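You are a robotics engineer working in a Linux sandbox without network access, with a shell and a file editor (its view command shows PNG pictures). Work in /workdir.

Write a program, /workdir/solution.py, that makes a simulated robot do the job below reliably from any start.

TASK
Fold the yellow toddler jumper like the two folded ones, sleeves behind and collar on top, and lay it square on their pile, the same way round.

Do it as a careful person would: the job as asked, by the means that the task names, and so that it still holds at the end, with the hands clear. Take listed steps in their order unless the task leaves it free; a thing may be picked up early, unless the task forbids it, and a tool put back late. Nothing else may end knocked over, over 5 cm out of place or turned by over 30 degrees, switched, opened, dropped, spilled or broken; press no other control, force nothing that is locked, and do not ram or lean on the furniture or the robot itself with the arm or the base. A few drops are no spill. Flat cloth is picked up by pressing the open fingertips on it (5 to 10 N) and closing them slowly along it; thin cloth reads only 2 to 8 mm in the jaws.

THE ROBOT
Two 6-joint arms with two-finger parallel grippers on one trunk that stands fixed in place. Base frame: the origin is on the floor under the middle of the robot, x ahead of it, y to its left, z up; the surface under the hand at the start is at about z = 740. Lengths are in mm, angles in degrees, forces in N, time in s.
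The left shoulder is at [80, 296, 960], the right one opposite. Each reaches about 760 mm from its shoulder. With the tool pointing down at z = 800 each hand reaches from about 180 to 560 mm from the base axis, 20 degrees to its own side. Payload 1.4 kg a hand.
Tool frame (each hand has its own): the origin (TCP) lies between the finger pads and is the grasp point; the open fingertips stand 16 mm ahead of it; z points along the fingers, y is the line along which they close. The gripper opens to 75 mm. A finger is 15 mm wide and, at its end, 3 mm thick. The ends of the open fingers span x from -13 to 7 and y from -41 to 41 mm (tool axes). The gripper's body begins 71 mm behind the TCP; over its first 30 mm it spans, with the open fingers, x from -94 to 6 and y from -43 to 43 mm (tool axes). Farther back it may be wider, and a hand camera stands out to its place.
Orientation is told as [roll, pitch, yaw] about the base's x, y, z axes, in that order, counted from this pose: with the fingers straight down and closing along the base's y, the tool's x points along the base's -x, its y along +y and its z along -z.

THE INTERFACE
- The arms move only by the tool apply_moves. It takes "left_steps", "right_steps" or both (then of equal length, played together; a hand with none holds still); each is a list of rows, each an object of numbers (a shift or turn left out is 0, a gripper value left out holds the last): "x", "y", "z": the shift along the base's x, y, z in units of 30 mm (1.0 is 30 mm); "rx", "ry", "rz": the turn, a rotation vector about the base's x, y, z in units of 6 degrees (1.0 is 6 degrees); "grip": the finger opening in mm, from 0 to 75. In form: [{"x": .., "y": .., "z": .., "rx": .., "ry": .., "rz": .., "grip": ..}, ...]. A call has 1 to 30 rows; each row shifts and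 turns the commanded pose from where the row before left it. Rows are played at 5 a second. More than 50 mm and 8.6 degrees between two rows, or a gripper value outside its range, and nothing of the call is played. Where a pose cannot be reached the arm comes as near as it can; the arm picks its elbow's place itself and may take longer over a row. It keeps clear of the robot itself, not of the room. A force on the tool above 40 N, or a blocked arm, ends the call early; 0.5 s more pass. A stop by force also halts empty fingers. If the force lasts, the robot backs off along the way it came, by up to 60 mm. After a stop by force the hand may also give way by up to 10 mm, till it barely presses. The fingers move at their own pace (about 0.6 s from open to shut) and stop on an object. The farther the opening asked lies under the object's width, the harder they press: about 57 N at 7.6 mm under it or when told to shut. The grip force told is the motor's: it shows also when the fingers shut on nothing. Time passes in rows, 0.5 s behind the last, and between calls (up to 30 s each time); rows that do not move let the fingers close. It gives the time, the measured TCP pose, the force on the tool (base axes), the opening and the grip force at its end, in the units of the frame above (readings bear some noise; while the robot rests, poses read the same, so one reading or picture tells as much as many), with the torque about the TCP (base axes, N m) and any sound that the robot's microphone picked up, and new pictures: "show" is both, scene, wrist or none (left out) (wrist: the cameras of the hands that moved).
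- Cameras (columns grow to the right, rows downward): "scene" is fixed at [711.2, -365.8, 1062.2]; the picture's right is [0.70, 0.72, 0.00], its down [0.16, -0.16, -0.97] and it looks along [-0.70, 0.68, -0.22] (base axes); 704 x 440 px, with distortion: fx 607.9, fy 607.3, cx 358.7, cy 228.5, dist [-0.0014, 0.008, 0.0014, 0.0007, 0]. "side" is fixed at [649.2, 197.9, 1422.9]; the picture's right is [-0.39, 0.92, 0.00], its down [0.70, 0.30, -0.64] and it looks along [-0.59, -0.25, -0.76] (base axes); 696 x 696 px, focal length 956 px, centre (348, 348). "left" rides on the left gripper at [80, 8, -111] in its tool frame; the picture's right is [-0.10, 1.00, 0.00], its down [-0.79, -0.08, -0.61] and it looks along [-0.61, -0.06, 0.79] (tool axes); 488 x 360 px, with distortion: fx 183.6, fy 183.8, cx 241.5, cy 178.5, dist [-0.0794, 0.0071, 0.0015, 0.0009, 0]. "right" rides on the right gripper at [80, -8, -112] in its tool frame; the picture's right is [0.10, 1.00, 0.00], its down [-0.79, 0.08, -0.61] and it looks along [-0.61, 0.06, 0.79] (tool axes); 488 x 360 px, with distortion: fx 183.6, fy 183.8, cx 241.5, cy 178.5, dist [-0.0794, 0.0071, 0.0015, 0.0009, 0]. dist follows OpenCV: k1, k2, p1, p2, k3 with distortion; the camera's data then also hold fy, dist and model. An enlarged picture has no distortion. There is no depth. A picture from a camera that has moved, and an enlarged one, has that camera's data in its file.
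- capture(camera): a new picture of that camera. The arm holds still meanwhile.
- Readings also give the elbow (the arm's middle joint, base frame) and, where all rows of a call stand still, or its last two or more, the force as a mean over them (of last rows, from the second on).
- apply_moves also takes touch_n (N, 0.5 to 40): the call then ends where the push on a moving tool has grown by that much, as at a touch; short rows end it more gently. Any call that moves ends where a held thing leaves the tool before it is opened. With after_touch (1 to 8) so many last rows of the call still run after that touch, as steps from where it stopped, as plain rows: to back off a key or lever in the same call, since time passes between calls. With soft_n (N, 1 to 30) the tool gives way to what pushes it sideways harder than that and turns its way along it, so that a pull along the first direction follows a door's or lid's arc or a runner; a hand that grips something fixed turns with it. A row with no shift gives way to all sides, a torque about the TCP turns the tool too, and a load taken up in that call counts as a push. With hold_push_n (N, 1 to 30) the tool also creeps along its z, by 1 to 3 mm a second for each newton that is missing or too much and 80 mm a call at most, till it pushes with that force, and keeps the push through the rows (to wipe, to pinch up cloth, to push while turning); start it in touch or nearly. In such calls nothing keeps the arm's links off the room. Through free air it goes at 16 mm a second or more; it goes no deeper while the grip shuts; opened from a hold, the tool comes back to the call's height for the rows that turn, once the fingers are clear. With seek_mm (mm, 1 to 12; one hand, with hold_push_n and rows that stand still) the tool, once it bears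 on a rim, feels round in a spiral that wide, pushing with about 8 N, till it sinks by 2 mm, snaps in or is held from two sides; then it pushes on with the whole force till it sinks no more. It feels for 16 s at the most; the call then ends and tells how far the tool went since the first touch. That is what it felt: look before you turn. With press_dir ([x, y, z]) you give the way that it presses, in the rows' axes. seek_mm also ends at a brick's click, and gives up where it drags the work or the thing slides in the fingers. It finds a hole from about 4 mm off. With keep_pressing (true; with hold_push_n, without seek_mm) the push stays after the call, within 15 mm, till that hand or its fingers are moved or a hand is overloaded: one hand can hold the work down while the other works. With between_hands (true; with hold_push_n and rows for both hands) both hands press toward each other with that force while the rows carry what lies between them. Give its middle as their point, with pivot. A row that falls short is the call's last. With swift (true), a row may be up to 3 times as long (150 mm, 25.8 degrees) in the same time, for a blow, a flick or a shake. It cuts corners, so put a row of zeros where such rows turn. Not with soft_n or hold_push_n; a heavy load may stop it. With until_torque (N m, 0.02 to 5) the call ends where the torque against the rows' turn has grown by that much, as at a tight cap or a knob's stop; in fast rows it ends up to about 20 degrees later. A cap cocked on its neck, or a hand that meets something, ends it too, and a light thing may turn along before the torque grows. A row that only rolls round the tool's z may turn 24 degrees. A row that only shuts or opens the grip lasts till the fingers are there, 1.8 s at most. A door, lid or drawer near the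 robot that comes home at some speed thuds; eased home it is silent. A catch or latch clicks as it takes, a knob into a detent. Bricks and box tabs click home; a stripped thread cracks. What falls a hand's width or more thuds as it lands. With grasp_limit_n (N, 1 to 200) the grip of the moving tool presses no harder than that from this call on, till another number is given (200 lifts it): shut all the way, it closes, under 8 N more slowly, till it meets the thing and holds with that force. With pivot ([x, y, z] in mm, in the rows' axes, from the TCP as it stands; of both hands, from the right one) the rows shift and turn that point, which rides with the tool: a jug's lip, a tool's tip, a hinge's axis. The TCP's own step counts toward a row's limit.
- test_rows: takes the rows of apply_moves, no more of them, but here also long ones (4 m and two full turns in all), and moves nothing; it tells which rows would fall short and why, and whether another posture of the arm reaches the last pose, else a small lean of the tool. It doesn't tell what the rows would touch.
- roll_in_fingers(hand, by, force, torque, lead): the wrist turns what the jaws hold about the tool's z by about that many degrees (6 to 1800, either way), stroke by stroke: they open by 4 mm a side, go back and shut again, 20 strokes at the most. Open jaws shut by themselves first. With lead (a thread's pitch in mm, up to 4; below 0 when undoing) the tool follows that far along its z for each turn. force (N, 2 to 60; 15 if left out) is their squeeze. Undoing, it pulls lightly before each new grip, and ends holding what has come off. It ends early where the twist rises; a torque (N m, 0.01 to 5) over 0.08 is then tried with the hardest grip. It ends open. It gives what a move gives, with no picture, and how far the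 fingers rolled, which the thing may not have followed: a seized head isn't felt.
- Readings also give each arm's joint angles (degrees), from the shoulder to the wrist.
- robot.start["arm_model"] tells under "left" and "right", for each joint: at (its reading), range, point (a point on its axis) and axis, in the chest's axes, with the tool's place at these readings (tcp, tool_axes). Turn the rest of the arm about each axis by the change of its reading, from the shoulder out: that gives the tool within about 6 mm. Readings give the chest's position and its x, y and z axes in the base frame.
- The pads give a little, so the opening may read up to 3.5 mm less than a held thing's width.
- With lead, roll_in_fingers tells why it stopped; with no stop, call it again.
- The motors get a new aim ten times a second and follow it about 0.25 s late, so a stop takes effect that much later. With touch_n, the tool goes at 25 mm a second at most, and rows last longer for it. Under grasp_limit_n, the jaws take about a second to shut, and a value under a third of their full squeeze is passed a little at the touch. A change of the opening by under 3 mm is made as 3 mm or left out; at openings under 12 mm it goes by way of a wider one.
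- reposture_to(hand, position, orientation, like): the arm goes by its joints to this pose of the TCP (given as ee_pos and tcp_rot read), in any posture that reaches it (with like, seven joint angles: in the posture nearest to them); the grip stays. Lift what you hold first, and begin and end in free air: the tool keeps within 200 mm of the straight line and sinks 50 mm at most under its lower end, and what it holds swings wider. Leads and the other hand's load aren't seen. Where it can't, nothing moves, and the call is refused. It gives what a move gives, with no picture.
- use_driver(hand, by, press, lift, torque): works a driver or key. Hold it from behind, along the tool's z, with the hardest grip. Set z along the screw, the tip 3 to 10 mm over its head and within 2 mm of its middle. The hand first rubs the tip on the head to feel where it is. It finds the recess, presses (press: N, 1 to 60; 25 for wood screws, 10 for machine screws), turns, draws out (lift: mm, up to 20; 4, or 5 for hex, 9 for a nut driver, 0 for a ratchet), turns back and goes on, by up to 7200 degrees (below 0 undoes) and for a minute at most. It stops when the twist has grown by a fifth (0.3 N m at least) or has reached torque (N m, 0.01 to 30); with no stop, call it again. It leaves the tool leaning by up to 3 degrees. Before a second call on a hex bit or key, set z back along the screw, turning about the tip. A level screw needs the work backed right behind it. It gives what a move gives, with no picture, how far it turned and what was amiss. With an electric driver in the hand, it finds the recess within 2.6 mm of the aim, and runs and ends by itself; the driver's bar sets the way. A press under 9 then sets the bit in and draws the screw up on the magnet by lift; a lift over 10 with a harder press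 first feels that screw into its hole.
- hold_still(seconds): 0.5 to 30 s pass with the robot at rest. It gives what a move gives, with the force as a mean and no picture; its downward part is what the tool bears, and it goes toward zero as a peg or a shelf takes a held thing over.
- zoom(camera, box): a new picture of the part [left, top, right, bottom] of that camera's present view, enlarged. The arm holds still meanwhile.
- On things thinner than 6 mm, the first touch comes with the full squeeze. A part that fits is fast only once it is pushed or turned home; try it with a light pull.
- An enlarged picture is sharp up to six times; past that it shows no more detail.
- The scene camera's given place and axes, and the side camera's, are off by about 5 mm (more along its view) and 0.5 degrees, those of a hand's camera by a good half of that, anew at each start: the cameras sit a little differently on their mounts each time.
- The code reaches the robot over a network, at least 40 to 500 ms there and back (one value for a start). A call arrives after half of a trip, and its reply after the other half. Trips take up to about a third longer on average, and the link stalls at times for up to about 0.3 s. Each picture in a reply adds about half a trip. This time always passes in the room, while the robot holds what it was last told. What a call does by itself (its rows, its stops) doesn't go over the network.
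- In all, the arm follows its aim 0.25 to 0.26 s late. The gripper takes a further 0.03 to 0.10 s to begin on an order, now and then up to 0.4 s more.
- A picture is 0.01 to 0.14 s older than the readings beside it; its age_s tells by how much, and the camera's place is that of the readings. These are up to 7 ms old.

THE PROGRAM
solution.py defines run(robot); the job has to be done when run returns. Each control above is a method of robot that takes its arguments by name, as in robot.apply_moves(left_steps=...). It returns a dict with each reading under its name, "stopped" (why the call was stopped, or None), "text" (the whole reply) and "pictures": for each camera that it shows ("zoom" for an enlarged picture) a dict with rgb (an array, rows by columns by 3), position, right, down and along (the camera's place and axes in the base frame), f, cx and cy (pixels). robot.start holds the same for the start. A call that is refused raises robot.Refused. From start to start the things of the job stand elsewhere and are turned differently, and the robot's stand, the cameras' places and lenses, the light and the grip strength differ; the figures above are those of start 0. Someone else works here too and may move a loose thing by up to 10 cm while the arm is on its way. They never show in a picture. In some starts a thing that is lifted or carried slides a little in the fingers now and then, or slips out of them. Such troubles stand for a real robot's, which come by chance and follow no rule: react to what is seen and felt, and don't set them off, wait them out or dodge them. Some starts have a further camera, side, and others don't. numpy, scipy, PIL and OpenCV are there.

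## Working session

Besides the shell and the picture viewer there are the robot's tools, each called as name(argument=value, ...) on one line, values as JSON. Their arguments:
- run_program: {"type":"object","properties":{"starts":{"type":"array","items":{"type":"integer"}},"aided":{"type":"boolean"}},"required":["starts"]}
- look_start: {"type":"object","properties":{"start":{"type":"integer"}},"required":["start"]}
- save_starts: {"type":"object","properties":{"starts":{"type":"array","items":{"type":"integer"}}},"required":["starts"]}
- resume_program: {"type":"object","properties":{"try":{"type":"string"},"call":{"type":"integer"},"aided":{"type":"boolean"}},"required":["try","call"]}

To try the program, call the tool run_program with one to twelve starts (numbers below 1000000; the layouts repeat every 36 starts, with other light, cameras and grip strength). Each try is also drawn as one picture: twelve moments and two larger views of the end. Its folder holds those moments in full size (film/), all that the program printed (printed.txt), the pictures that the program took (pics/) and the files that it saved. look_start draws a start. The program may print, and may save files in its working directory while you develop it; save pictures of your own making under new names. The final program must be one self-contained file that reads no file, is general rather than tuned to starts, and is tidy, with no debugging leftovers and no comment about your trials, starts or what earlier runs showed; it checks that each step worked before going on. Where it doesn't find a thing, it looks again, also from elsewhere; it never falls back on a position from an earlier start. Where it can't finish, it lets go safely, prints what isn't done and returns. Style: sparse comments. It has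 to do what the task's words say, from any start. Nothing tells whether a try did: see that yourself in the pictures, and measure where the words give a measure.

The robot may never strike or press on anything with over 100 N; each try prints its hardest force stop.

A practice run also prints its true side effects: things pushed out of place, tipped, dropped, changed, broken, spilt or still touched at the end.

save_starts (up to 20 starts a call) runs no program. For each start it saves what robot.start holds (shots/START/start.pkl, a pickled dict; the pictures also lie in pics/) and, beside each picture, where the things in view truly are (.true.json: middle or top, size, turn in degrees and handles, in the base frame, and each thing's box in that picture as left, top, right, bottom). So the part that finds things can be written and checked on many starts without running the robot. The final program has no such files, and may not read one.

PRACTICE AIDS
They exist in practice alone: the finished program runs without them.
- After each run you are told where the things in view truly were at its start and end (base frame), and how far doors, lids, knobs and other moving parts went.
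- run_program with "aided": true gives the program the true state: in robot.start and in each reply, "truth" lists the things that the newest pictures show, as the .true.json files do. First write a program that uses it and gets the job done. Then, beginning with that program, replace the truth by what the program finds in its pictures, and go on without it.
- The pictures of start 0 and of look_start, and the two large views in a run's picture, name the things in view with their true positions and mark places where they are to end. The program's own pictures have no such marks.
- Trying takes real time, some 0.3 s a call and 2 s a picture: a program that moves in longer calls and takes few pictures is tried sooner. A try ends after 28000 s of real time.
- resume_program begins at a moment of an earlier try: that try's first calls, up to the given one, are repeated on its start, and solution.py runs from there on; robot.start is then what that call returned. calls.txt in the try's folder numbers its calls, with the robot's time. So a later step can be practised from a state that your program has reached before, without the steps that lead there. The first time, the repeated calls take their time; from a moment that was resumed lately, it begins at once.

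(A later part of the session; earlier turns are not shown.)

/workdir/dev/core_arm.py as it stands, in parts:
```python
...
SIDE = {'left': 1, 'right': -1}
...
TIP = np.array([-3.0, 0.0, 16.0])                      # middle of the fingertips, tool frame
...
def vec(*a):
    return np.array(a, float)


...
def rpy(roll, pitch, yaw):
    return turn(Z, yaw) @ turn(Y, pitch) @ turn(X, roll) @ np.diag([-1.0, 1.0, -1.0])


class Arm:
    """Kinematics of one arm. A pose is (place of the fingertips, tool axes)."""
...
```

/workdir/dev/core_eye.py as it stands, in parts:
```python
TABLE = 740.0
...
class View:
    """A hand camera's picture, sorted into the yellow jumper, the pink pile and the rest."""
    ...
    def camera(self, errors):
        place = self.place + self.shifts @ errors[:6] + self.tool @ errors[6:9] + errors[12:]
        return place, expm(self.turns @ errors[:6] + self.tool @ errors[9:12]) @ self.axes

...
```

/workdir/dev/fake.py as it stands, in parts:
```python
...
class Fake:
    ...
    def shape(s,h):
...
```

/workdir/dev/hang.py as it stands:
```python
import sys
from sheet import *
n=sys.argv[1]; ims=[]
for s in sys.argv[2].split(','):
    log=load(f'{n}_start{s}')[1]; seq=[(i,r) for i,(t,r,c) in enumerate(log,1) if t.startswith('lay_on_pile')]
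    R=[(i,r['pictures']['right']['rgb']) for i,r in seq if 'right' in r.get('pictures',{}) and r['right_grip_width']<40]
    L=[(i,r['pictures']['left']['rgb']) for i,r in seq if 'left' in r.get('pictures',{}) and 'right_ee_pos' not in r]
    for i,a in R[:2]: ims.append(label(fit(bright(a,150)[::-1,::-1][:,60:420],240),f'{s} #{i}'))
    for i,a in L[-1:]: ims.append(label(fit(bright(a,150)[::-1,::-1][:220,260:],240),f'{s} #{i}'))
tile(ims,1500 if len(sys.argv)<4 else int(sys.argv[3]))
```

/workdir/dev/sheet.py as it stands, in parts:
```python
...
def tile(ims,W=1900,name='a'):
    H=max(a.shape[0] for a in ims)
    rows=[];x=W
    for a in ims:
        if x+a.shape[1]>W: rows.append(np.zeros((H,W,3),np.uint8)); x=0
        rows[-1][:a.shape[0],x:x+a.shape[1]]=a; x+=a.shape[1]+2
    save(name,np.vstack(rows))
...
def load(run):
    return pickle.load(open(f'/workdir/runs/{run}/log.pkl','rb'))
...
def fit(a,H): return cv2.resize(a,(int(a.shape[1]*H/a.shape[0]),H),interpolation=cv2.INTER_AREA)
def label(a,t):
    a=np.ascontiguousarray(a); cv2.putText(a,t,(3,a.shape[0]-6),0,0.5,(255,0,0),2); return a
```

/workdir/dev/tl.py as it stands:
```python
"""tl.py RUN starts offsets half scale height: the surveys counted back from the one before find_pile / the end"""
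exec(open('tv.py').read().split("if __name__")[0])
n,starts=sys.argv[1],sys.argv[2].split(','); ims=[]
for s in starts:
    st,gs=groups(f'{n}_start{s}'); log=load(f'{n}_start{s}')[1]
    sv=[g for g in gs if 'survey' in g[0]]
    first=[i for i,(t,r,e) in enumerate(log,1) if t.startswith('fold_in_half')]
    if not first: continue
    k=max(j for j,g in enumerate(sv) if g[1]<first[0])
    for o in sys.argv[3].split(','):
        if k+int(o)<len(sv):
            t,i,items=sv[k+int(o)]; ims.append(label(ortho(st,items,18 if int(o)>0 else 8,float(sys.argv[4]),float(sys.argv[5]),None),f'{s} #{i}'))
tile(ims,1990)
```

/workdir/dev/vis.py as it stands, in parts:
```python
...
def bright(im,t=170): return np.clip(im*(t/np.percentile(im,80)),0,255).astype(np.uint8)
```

View /workdir/runs/028_start40/film.png

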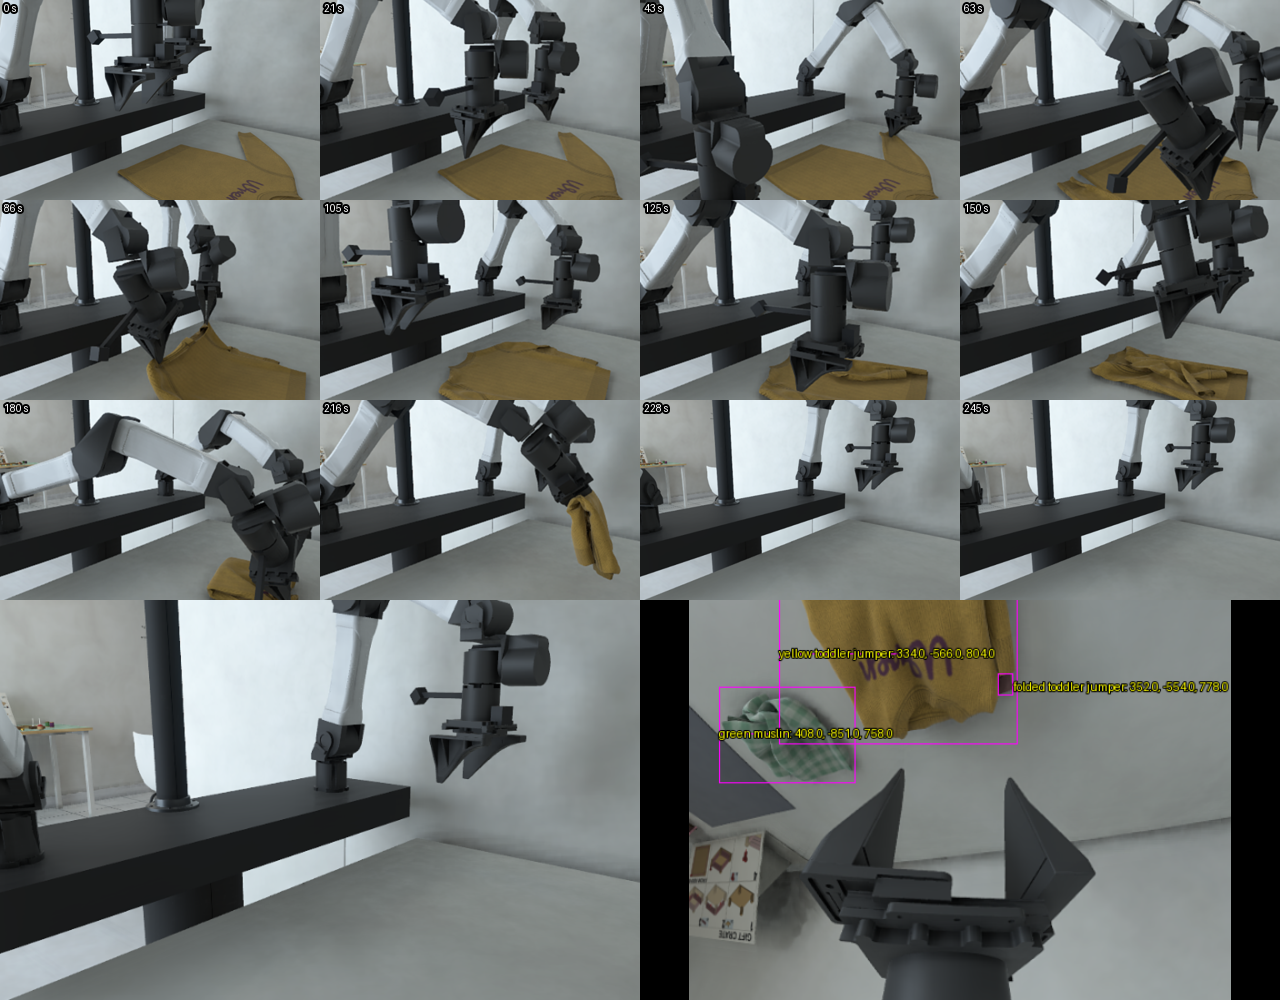

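```bash
cd /workdir/dev; cat > t36.py <<'EOF'
import sys,re,numpy as np
from sheet import load
n=sys.argv[1]
for s in sys.argv[2].split(','):
    st,log=load(f'{n}_start{s}'); txt=open(f'../runs/{n}_start{s}/log.txt').read()
    tr=[t for t in st.get('truth') or [] if t['name'].startswith('yellow')]
    j=re.search(r'NOTE jumper \[([^\]]*)\]',txt)[1].split()
    b=re.findall(r'NOTE body \[([^\]]*)\]',txt)[-1].split()
    necks=re.findall(r"'neck': \[([^\]]*)\]",txt)
    seq=[(t,r) for t,r,e in log if t.startswith('fold_in_half/take/pinch')]
    out=''
    if seq:
        r=seq[0][1]; J=r['job']
        out=' '.join(f"{h[0]} aim {J['aim'][h][0].round()} sent-aim {(J['sent'][h][0]-J['aim'][h][0]).round()} shift {J['errors'][h][12:].round()}" for h in ('left','right'))
    print(s,'est-true x %.0f'%(float(j[0])-7-float(necks[0].split(',')[0])),'body',b[:3],'true',necks[min(7,len(necks)-1)],out)
EOF
python3 t36.py 028 36,37,38,39,40,41,42,43,45,46,47,48;  python3 t36.py 027 24,25,26,28,29,30,31,32,33,34,35
```

```text
36 est-true x -1 body ['247.5', '-33.9', '13.3'] true 248.0, -29.0, 742.0 l aim [253.  52. 772.] sent-aim [ 2.  9. -4.] shift [-7. -0. -0.] r aim [267. -87. 772.] sent-aim [-9.  1.  1.] shift [ 7.  0. -0.]
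37 est-true x 14 body ['244.8', '-32.3', '9.6'] true 233.0, -31.0, 742.0 l aim [253.  41. 772.] sent-aim [-15.   6.  -4.] shift [ 7. -1.  1.] r aim [277. -97. 772.] sent-aim [-14. -16.  -7.] shift [-7.  1.  0.]
38 est-true x -4 body ['245.4', '-33.6', '11.7'] true 251.0, -35.0, 742.0 l aim [259.  46. 772.] sent-aim [ 0.  4. -3.] shift [-4. -1.  0.] r aim [271. -94. 772.] sent-aim [3. 4. 2.] shift [4. 1. 0.]
39 est-true x -7 body ['240.1', '-48.7', '12.4'] true 249.0, -49.0, 742.0 l aim [246.  28. 772.] sent-aim [ 6. -1.  0.] shift [-3. -2.  0.] r aim [ 271. -110.  772.] sent-aim [3. 4. 2.] shift [3. 2. 0.]
40 est-true x -6 body ['246.6', '-35.1', '12.'] true 255.0, -38.0, 742.0 l aim [257.  43. 772.] sent-aim [ 3. -6.  4.] shift [ 2. -2.  0.] r aim [273. -96. 772.] sent-aim [ 0. -4. -1.] shift [-2.  2. -0.]
41 est-true x -12 body ['246.4', '-32.1', '10.3'] true 259.0, -33.0, 742.0 l aim [255.  40. 772.] sent-aim [8. 1. 1.] shift [-6.  1.  0.] r aim [279. -98. 772.] sent-aim [7. 7. 3.] shift [ 6. -1.  0.]
42 est-true x -12 body ['244.8', '-32.3', '10.'] true 255.0, -29.0, 742.0 l aim [247.  27. 772.] sent-aim [ 3. -1.  2.] shift [-4. -4.  0.] r aim [ 283. -109.  772.] sent-aim [7. 8. 7.] shift [ 4.  4. -1.]
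43 est-true x 3 body ['242.2', '-37.1', '10.7'] true 240.0, -32.0, 742.0 l aim [249.  35. 772.] sent-aim [-2.  5. -1.] shift [ 3. -1.  0.] r aim [ 273. -103.  772.] sent-aim [-9. -5. -1.] shift [-3.  1.  0.]
45 est-true x -2 body ['238.6', '-35.7', '11.2'] true 242.0, -36.0, 742.0 l aim [246.  38. 772.] sent-aim [-8. -4.  4.] shift [ 7. -3.  0.] r aim [ 271. -100.  772.] sent-aim [-4. -8. -2.] shift [-7.  3. -0.]
46 est-true x -5 body ['245.6', '-33.3', '12.9'] true 252.0, -31.0, 742.0 l aim [248.  41. 772.] sent-aim [ 6.  9. -3.] shift [-9. -2.  0.] r aim [279. -95. 772.] sent-aim [0. 6. 4.] shift [ 9.  2. -1.]
47 est-true x -10 body ['242.9', '-35.', '11.'] true 253.0, -37.0, 742.0 l aim [245.  28. 772.] sent-aim [ 4. -6.  5.] shift [2. 2. 0.] r aim [ 279. -107.  772.] sent-aim [10.  3.  3.] shift [-2. -2. -0.]
48 est-true x 6 body ['235.4', '-37.1', '8.7'] true 231.0, -40.0, 742.0 l aim [242.  30. 772.] sent-aim [-17. -11.   6.] shift [17. -2. -0.] r aim [ 269. -108.  772.] sent-aim [ -8. -17.  -5.] shift [-17.   2.  -1.]
24 est-true x -9 body ['242.5', '-44.3', '12.4'] true 252.0, -46.0, 742.0 l aim [248.  37. 772.] sent-aim [ 8. -2.  2.] shift [-1.  0.  1.] r aim [ 267. -102.  772.] sent-aim [6. 5. 4.] shift [ 1. -0.  0.]
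25 est-true x -4 body ['238.6', '-51.1', '12.9'] true 243.0, -50.0, 742.0 l aim [240.  28. 772.] sent-aim [ 2. -0.  2.] shift [-0.  0.  0.] r aim [ 269. -109.  772.] sent-aim [2. 2. 3.] shift [ 0. -0. -1.]
26 est-true x -14 body ['237.2', '-33.3', '9.8'] true 252.0, -37.0, 742.0 l aim [247.  37. 772.] sent-aim [  2. -13.   8.] shift [ 4. -2.  0.] r aim [ 267. -102.  772.] sent-aim [ 7. -1.  2.] shift [-4.  2.  0.]
28 est-true x -7 body ['240.9', '-48.3', '11.3'] true 249.0, -49.0, 742.0 l aim [240.  16. 772.] sent-aim [4. 1. 1.] shift [-2. -1.  0.] r aim [ 276. -119.  772.] sent-aim [4. 4. 2.] shift [3. 1. 0.]
29 est-true x -5 body ['241.9', '-43.6', '12.5'] true 248.0, -45.0, 742.0 l aim [244.  29. 772.] sent-aim [ -6. -18.  11.] shift [13.  0.  0.] r aim [ 275. -107.  772.] sent-aim [ 3. -9. -5.] shift [-13.  -0.   0.]
30 est-true x -12 body ['239.5', '-42.2', '11.9'] true 252.0, -44.0, 742.0 l aim [234.  21. 772.] sent-aim [  3. -18.  13.] shift [8. 2. 1.] r aim [ 279. -112.  772.] sent-aim [ 8. -3. -1.] shift [-8. -2.  0.]
31 est-true x -7 body ['240.9', '-45.3', '11.5'] true 248.0, -44.0, 742.0 l aim [240.  21. 772.] sent-aim [-1. -8.  7.] shift [ 5. -0. -0.] r aim [ 277. -114.  772.] sent-aim [ 2. -3. -1.] shift [-5.  0.  0.]
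32 est-true x -18 body ['230.6', '-45.', '12.3'] true 249.0, -45.0, 742.0 l aim [236.  31. 772.] sent-aim [ 11. -12.   8.] shift [-1.  1.  0.] r aim [ 261. -107.  772.] sent-aim [13.  7.  5.] shift [ 1. -1. -0.]
33 est-true x 4 body ['240.1', '-34.', '11.7'] true 237.0, -38.0, 742.0 l aim [243.  50. 772.] sent-aim [-4. 11. -5.] shift [-5. -2.  0.] r aim [259. -90. 772.] sent-aim [-3. -1.  0.] shift [5. 2. 0.]
34 est-true x -13 body ['237.1', '-33.4', '9.8'] true 249.0, -31.0, 742.0 l aim [241.  21. 772.] sent-aim [14. -5.  6.] shift [-4.  3.  0.] r aim [ 277. -115.  772.] sent-aim [ 8. 10.  7.] shift [ 4. -3. -0.]
35 est-true x -27 body ['238.5', '-37.5', '10.'] true 264.0, -43.0, 742.0 l aim [242.  23. 772.] sent-aim [ 11. -12.  10.] shift [-4. -0.  0.] r aim [ 273. -113.  772.] sent-aim [22. 13. 14.] shift [4. 0. 0.]
```

```bash
cd /workdir/dev; python3 tl.py 028 36,37,38,39,40,41,42,43,45,46,47 1 130 0.8; cp ../v/a.png ../v/b.png; python3 hang.py 028 36,38,39,41,42,45 1990
```

```text
(no output)
```

View /workdir/v/b.png

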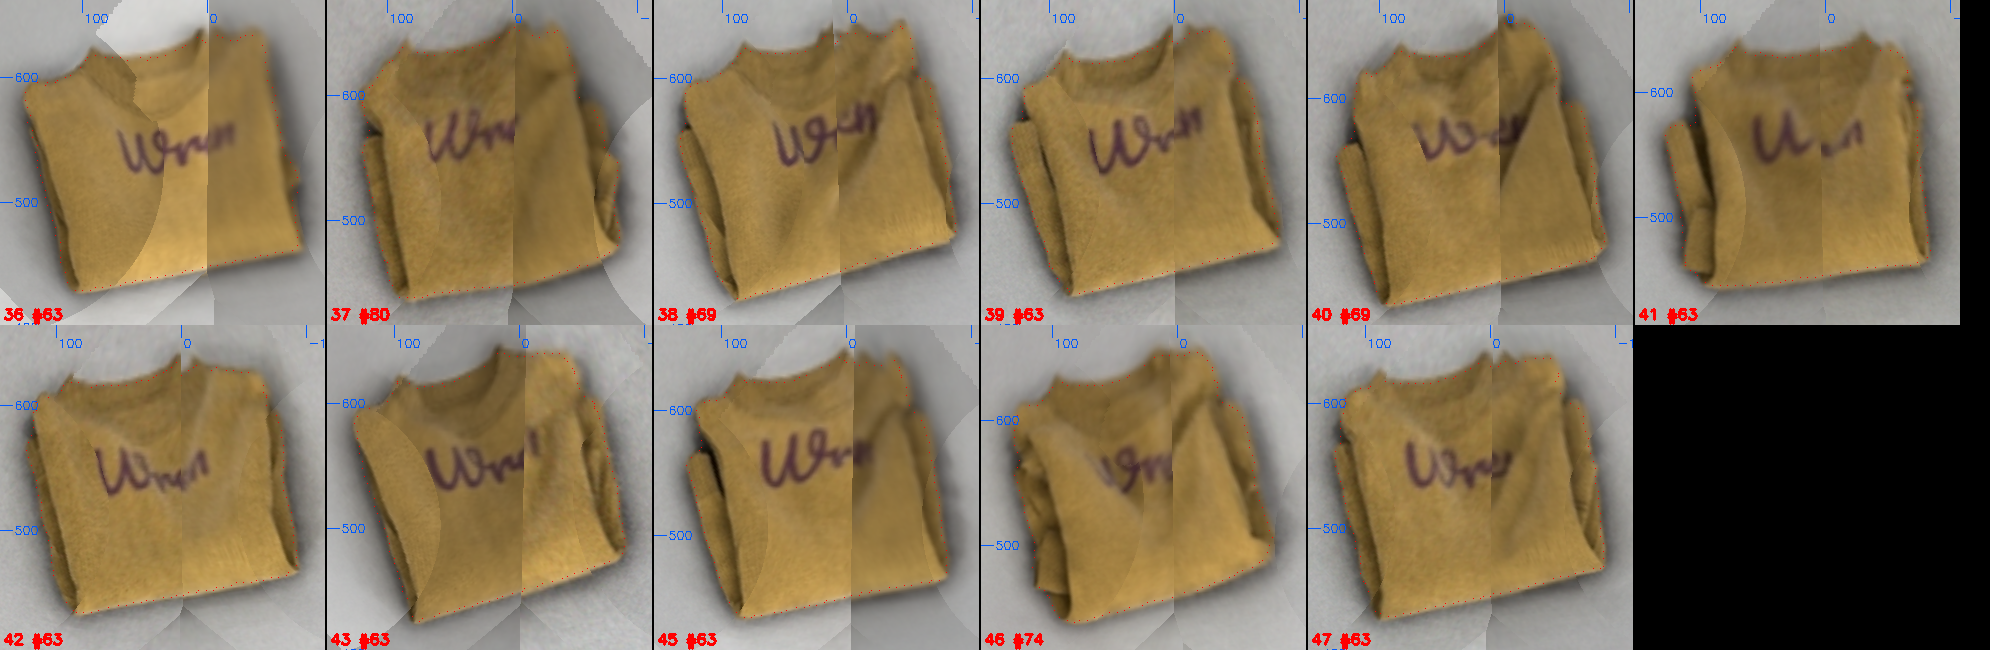

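View /workdir/v/a.png

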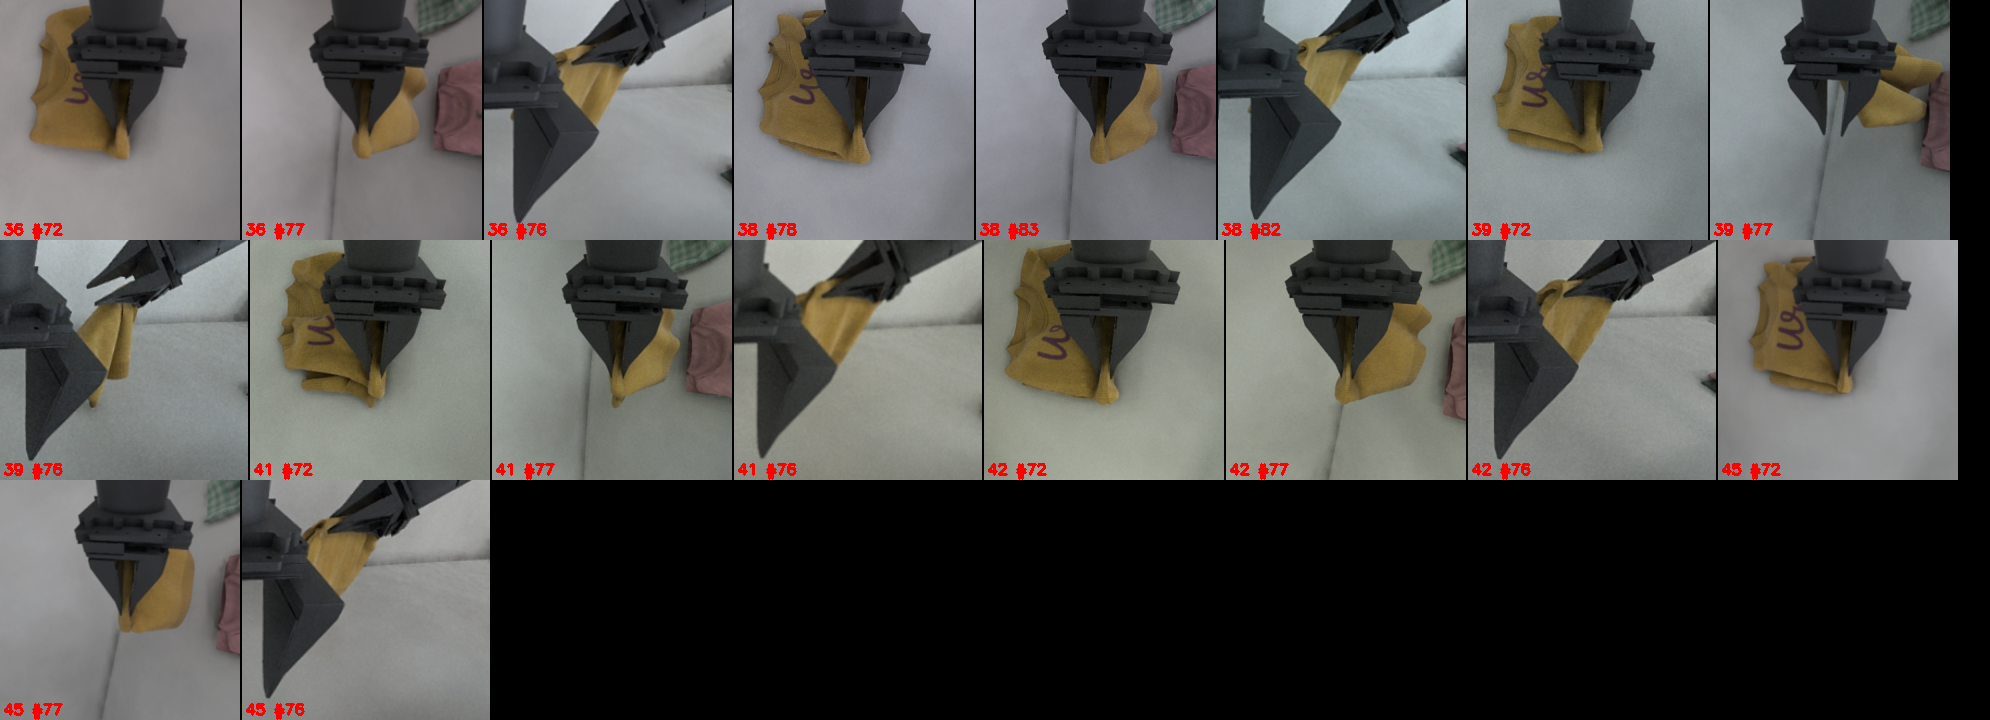

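```bash
cd /workdir/dev; python3 tl.py 027 24,25,26,28,29,32,33,34,35 1 130 0.8; cp ../v/a.png ../v/b.png; cat > t37.py <<'EOF'
import sys
from sheet import *
n=sys.argv[1]; ims=[]
for s in sys.argv[2].split(','):
    log=load(f'{n}_start{s}')[1]
    seq=[(i,r) for i,(t,r,c) in enumerate(log,1) if t.startswith(sys.argv[3]) and t.endswith('look') and r.get('pictures')]
    if not seq: continue
    i,r=seq[int(sys.argv[4])]
    a=bright(r['pictures']['right']['rgb'],150)[::-1,::-1]
    hsv=cv2.cvtColor(np.ascontiguousarray(a),cv2.COLOR_RGB2HSV); m=(hsv[...,1]>110)&(hsv[...,0]>12)&(hsv[...,0]<32)&(hsv[...,2]>70)
    lab,k=__import__('scipy.ndimage').ndimage.label(m); m=lab==1+np.bincount(lab.ravel())[1:].argmax()
    v,u=np.nonzero(m); a=a[max(v.min()-15,0):v.max()+25,max(u.min()-20,0):u.max()+20]
    ims.append(label(fit(np.ascontiguousarray(a),int(sys.argv[5]) if len(sys.argv)>5 else 330),f'{s} #{i}'))
tile(ims,1990)
EOF
python3 t37.py 028 36,37,38,40,41,42,43,45,46,47 check_pile 1
```

```text
(no output)
```

View /workdir/v/b.png

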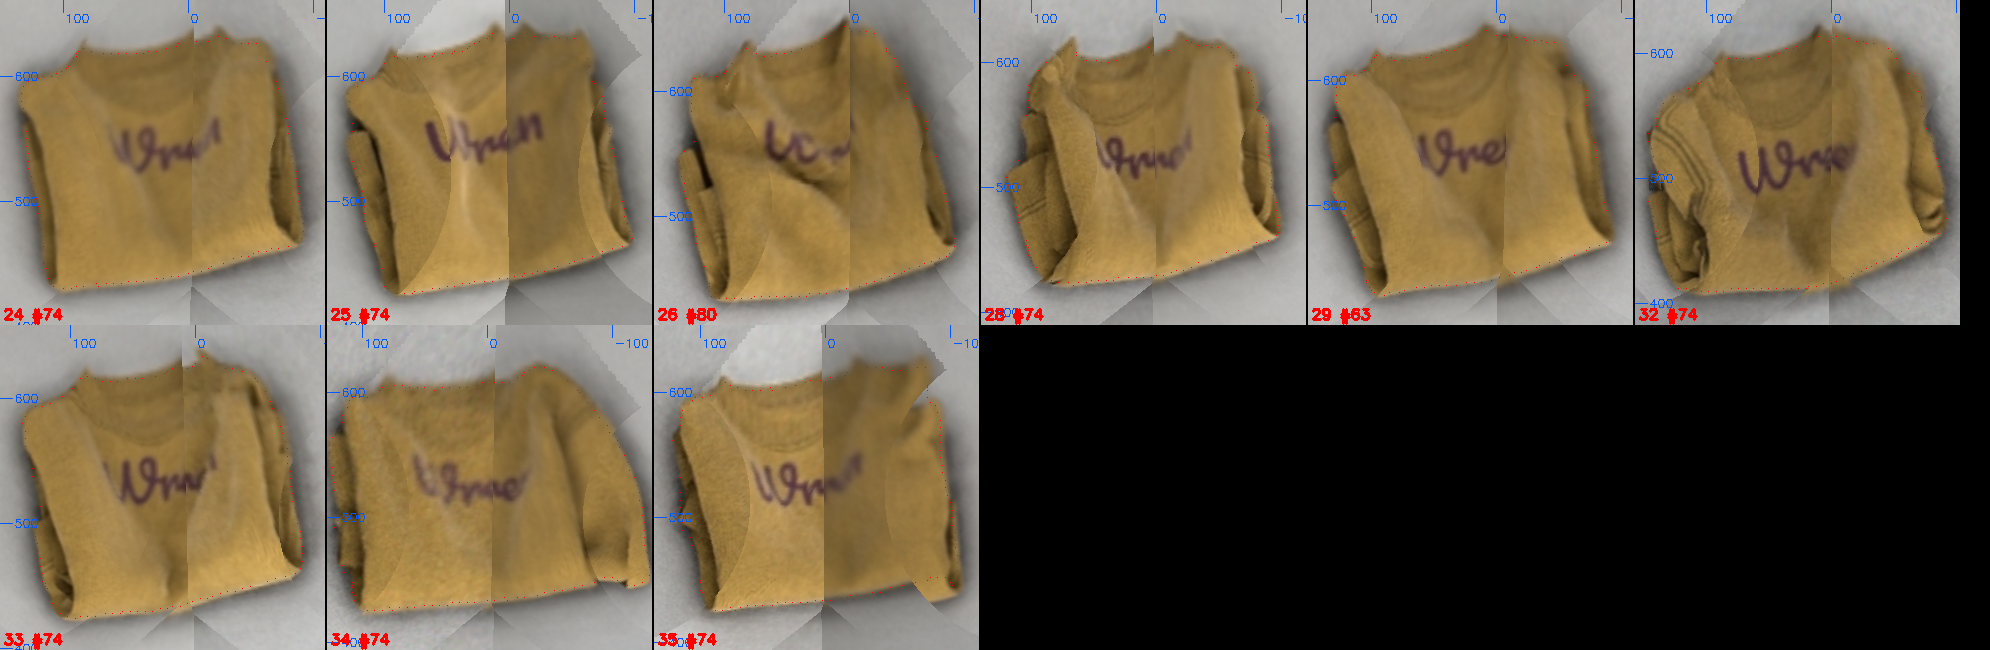

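View /workdir/v/a.png

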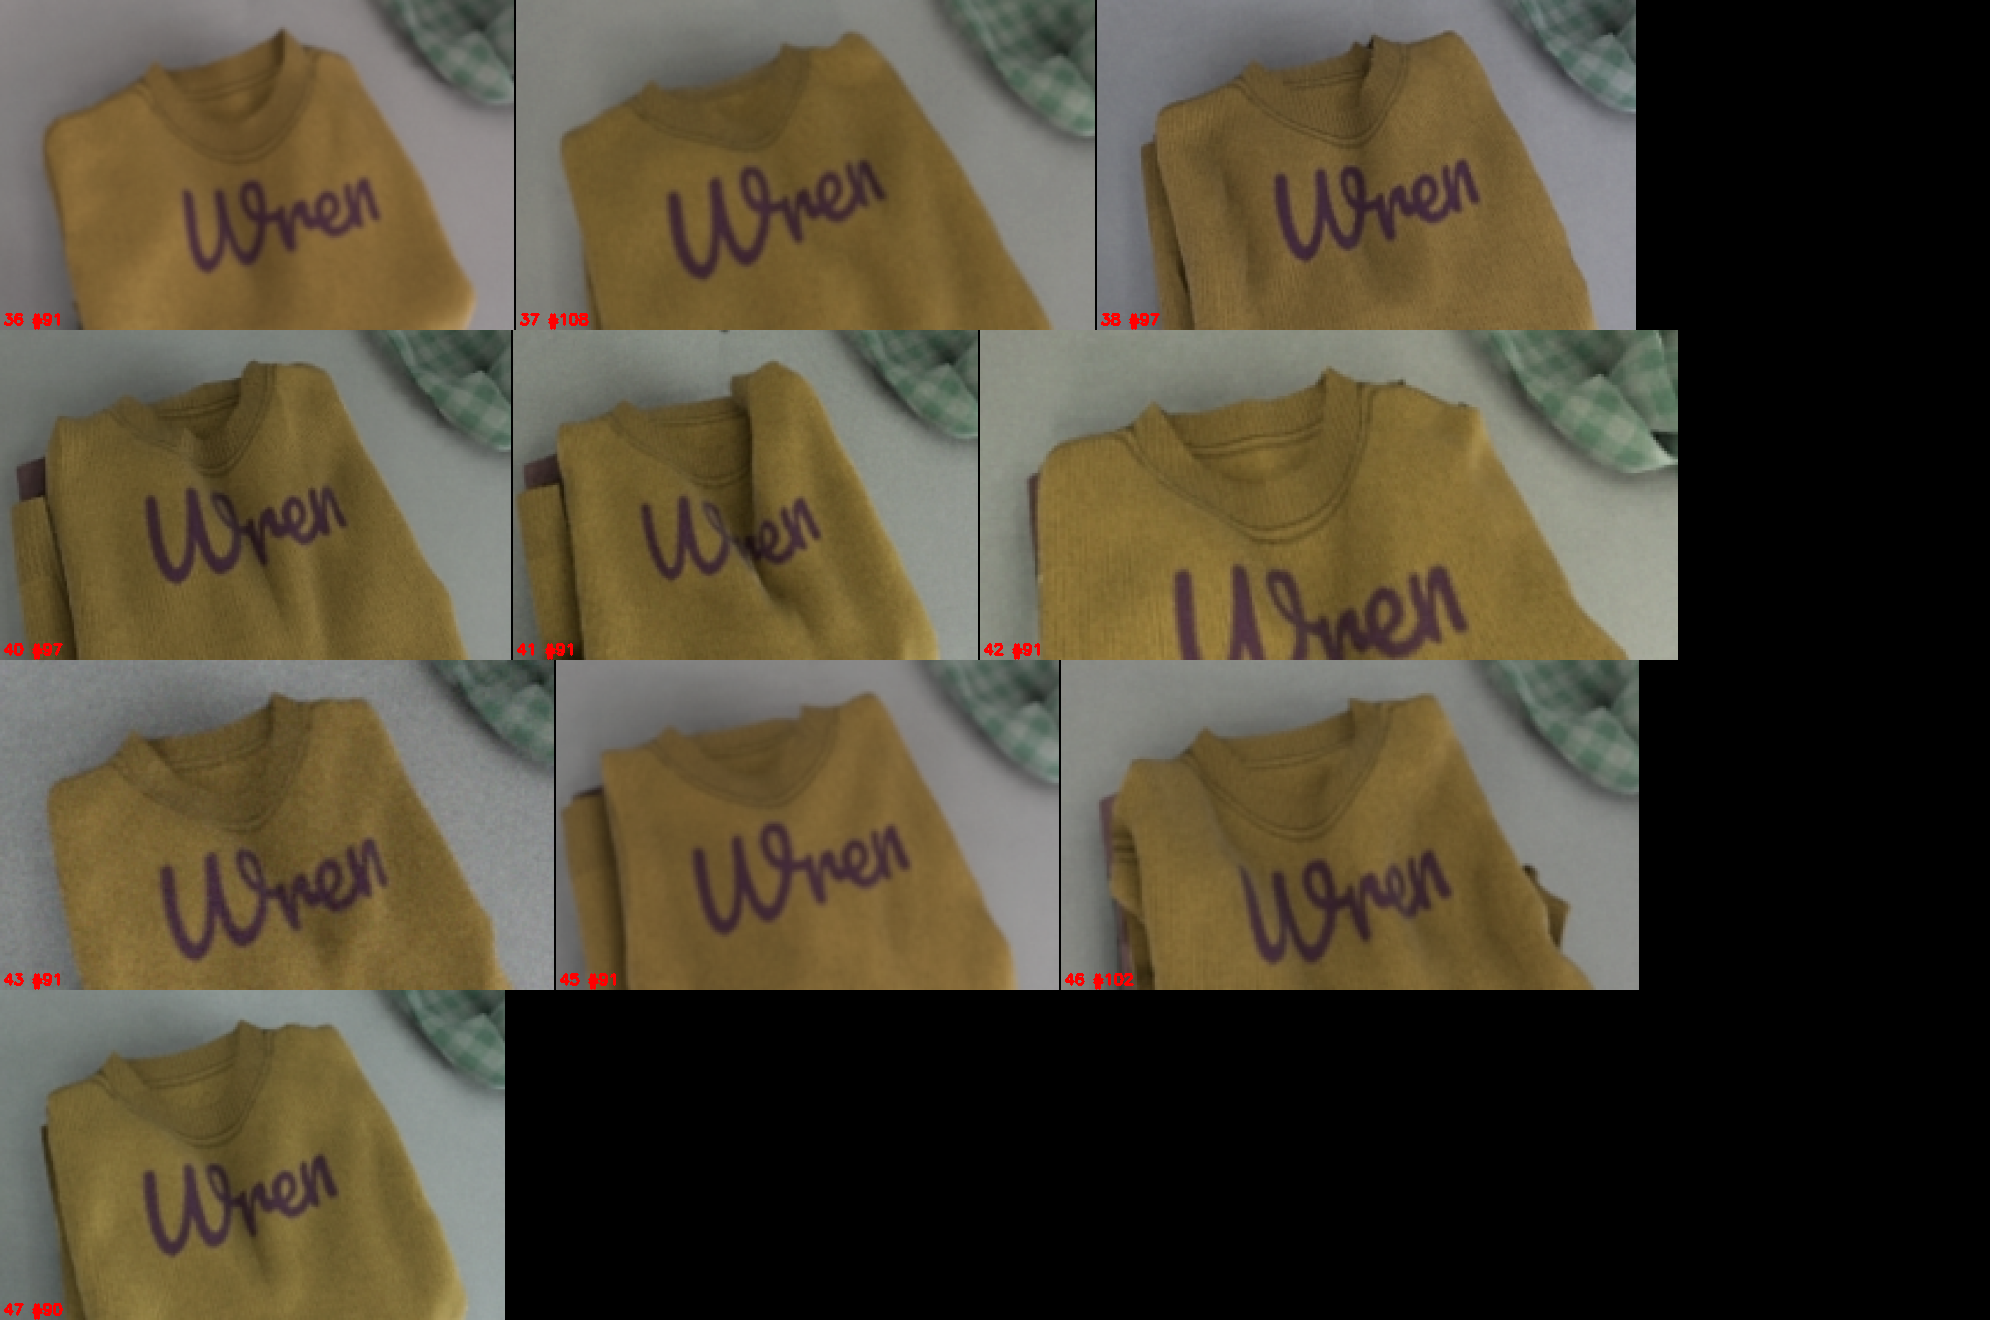

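```bash
cd /workdir/dev; cat > t38.py <<'EOF'
import sys,re
exec(open('tv.py').read().split("if __name__")[0])
n=sys.argv[1]; ims=[]
for s in sys.argv[2].split(','):
    st,log=load(f'{n}_start{s}')
    k=[i for i,(t,r,c) in enumerate(log) if t.startswith('fold_in_half') and t.endswith('look') and r.get('pictures')][0]
    r,e=log[k][1:]
    arms={h:Arm(st['arm_model'][h],np.array(st['chest position'])) for h in SIDE}
    txt=s
    for h in SIDE:
        arms[h].errors=e[h]; v=View(r,h,arms[h],{})
        p,R=r['job']['aim'][h]; a=bright(r['pictures'][h]['rgb'],150).copy()
        a=cv2.resize(a,None,fx=3,fy=3,interpolation=cv2.INTER_CUBIC)
        place,axes=v.camera(e[h]); pts=[]
        for side in (-18,18):
            seg=[]
            for x in (-6,8):
                P=p+R@vec(x,side,0); P[2]=TABLE+3
                uv=cv2.projectPoints((axes.T@(P-place))[None],np.zeros(3),np.zeros(3),v.lens,v.dist)[0].ravel(); seg.append((uv*3+1).astype(int))
            cv2.line(a,tuple(seg[0]),tuple(seg[1]),(255,0,0),2); pts+=seg
        c=np.mean(pts,0).astype(int); a=a[max(c[1]-130,0):c[1]+110,c[0]-110:c[0]+110]
        z=[]
        for j in (2,3):
            rr=log[k+j][1]; R=rpy(*rr[h+'_tcp_rot']); z.append((np.array(rr[h+'_ee_pos'])+R@TIP)[2])
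        w=log[k+4][1][h+'_grip_width']
        ims.append(label(np.ascontiguousarray(a),f'{s}{h[0]} w{w} z{z[0]-740:.0f},{z[1]-740:.0f}'))
tile(ims,1800)
EOF
python3 t38.py 028 36,37,38,39,40,41,42,43,45,46,47
```

```text
(no output)
```

View /workdir/v/a.png

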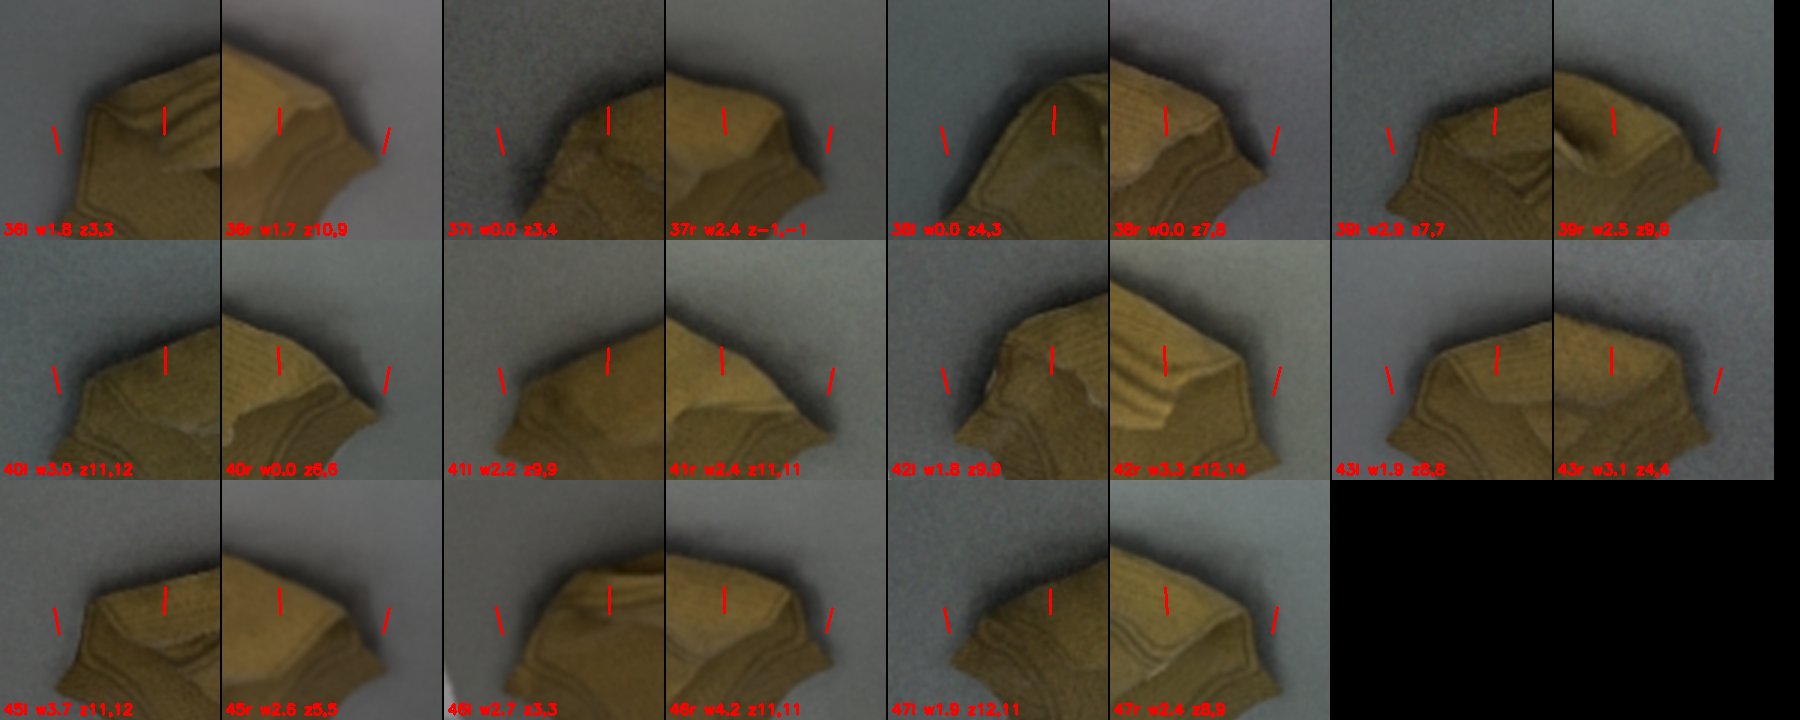

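```bash
cd /workdir/dev; cat > t39.py <<'EOF'
import sys
from sheet import *
exec(open('core_arm.py').read())
n=sys.argv[1]; ims=[]; size=int(sys.argv[3]) if len(sys.argv)>3 else 260
for s in sys.argv[2].split(','):
    log=load(f'{n}_start{s}')[1]; tip=None
    for i,(t,r,c) in enumerate(log,1):
        if not t.startswith(('lay_on_pile','check_pile')): continue
        if 'right_ee_pos' in r and r['right_ee_pos'] is not None: tip=np.array(r['right_ee_pos'])
        for cam,p in (r.get('pictures') or {}).items():
            if cam in('scene','side') and tip[1]<-200:
                c=tip+(40,-50,-70*(tip[2]>900)); d=c-p['position']; z=d@p['along']
                u,v=p['cx']+p['f']*(d@p['right'])/z,p['cy']+p['f']*(d@p['down'])/z; h=int(p['f']*190/abs(z))
                H,W=p['rgb'].shape[:2]
                if z>0 and 0<u<W and 0<v<H:
                    a=p['rgb'][max(int(v)-h,0):int(v)+h,max(int(u)-h,0):int(u)+h]
                    ims.append(label(fit(bright(np.ascontiguousarray(a),150),size),f'{s} #{i} {cam}'))
tile(ims,1990)
EOF
python3 t39.py 028 41,40,46,47,38,43,45,36,37,42 240
```

```text
(no output)
```

View /workdir/v/a.png

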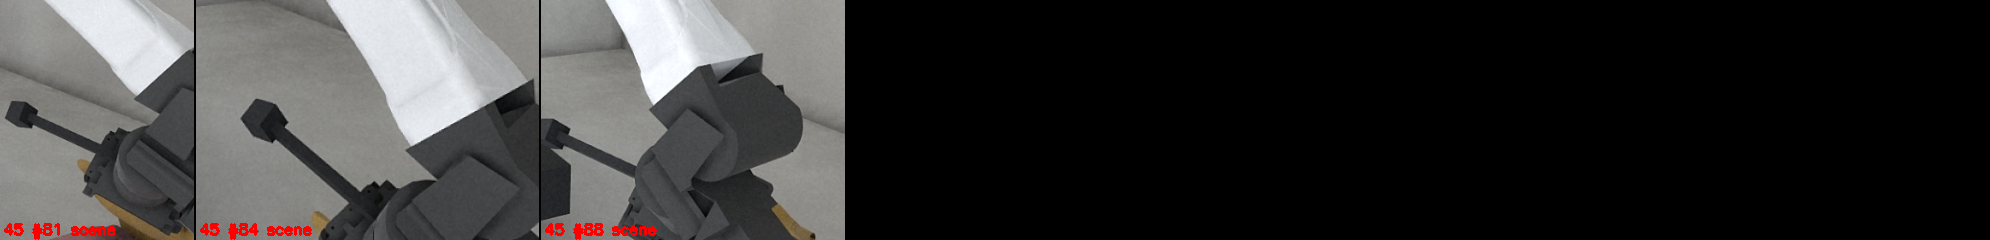

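```bash
cd /workdir/dev; cat > t39.py <<'EOF'
import sys
from sheet import *
n=sys.argv[1]; ims=[]; size=int(sys.argv[3]) if len(sys.argv)>3 else 260
for s in sys.argv[2].split(','):
    log=load(f'{n}_start{s}')[1]
    R=[(i,r['pictures']['right']['rgb']) for i,(t,r,c) in enumerate(log,1) if t.startswith('lay_on_pile') and 'right' in r.get('pictures',{}) and r['right_grip_width']<40]
    for i,a in R: ims.append(label(fit(np.ascontiguousarray(bright(a,150)[::-1,::-1][:300,60:488]),size),f'{s} #{i}'))
tile(ims,1990)
EOF
python3 t39.py 028 41,40,46,47,43,36 230
```

```text
(no output)
```

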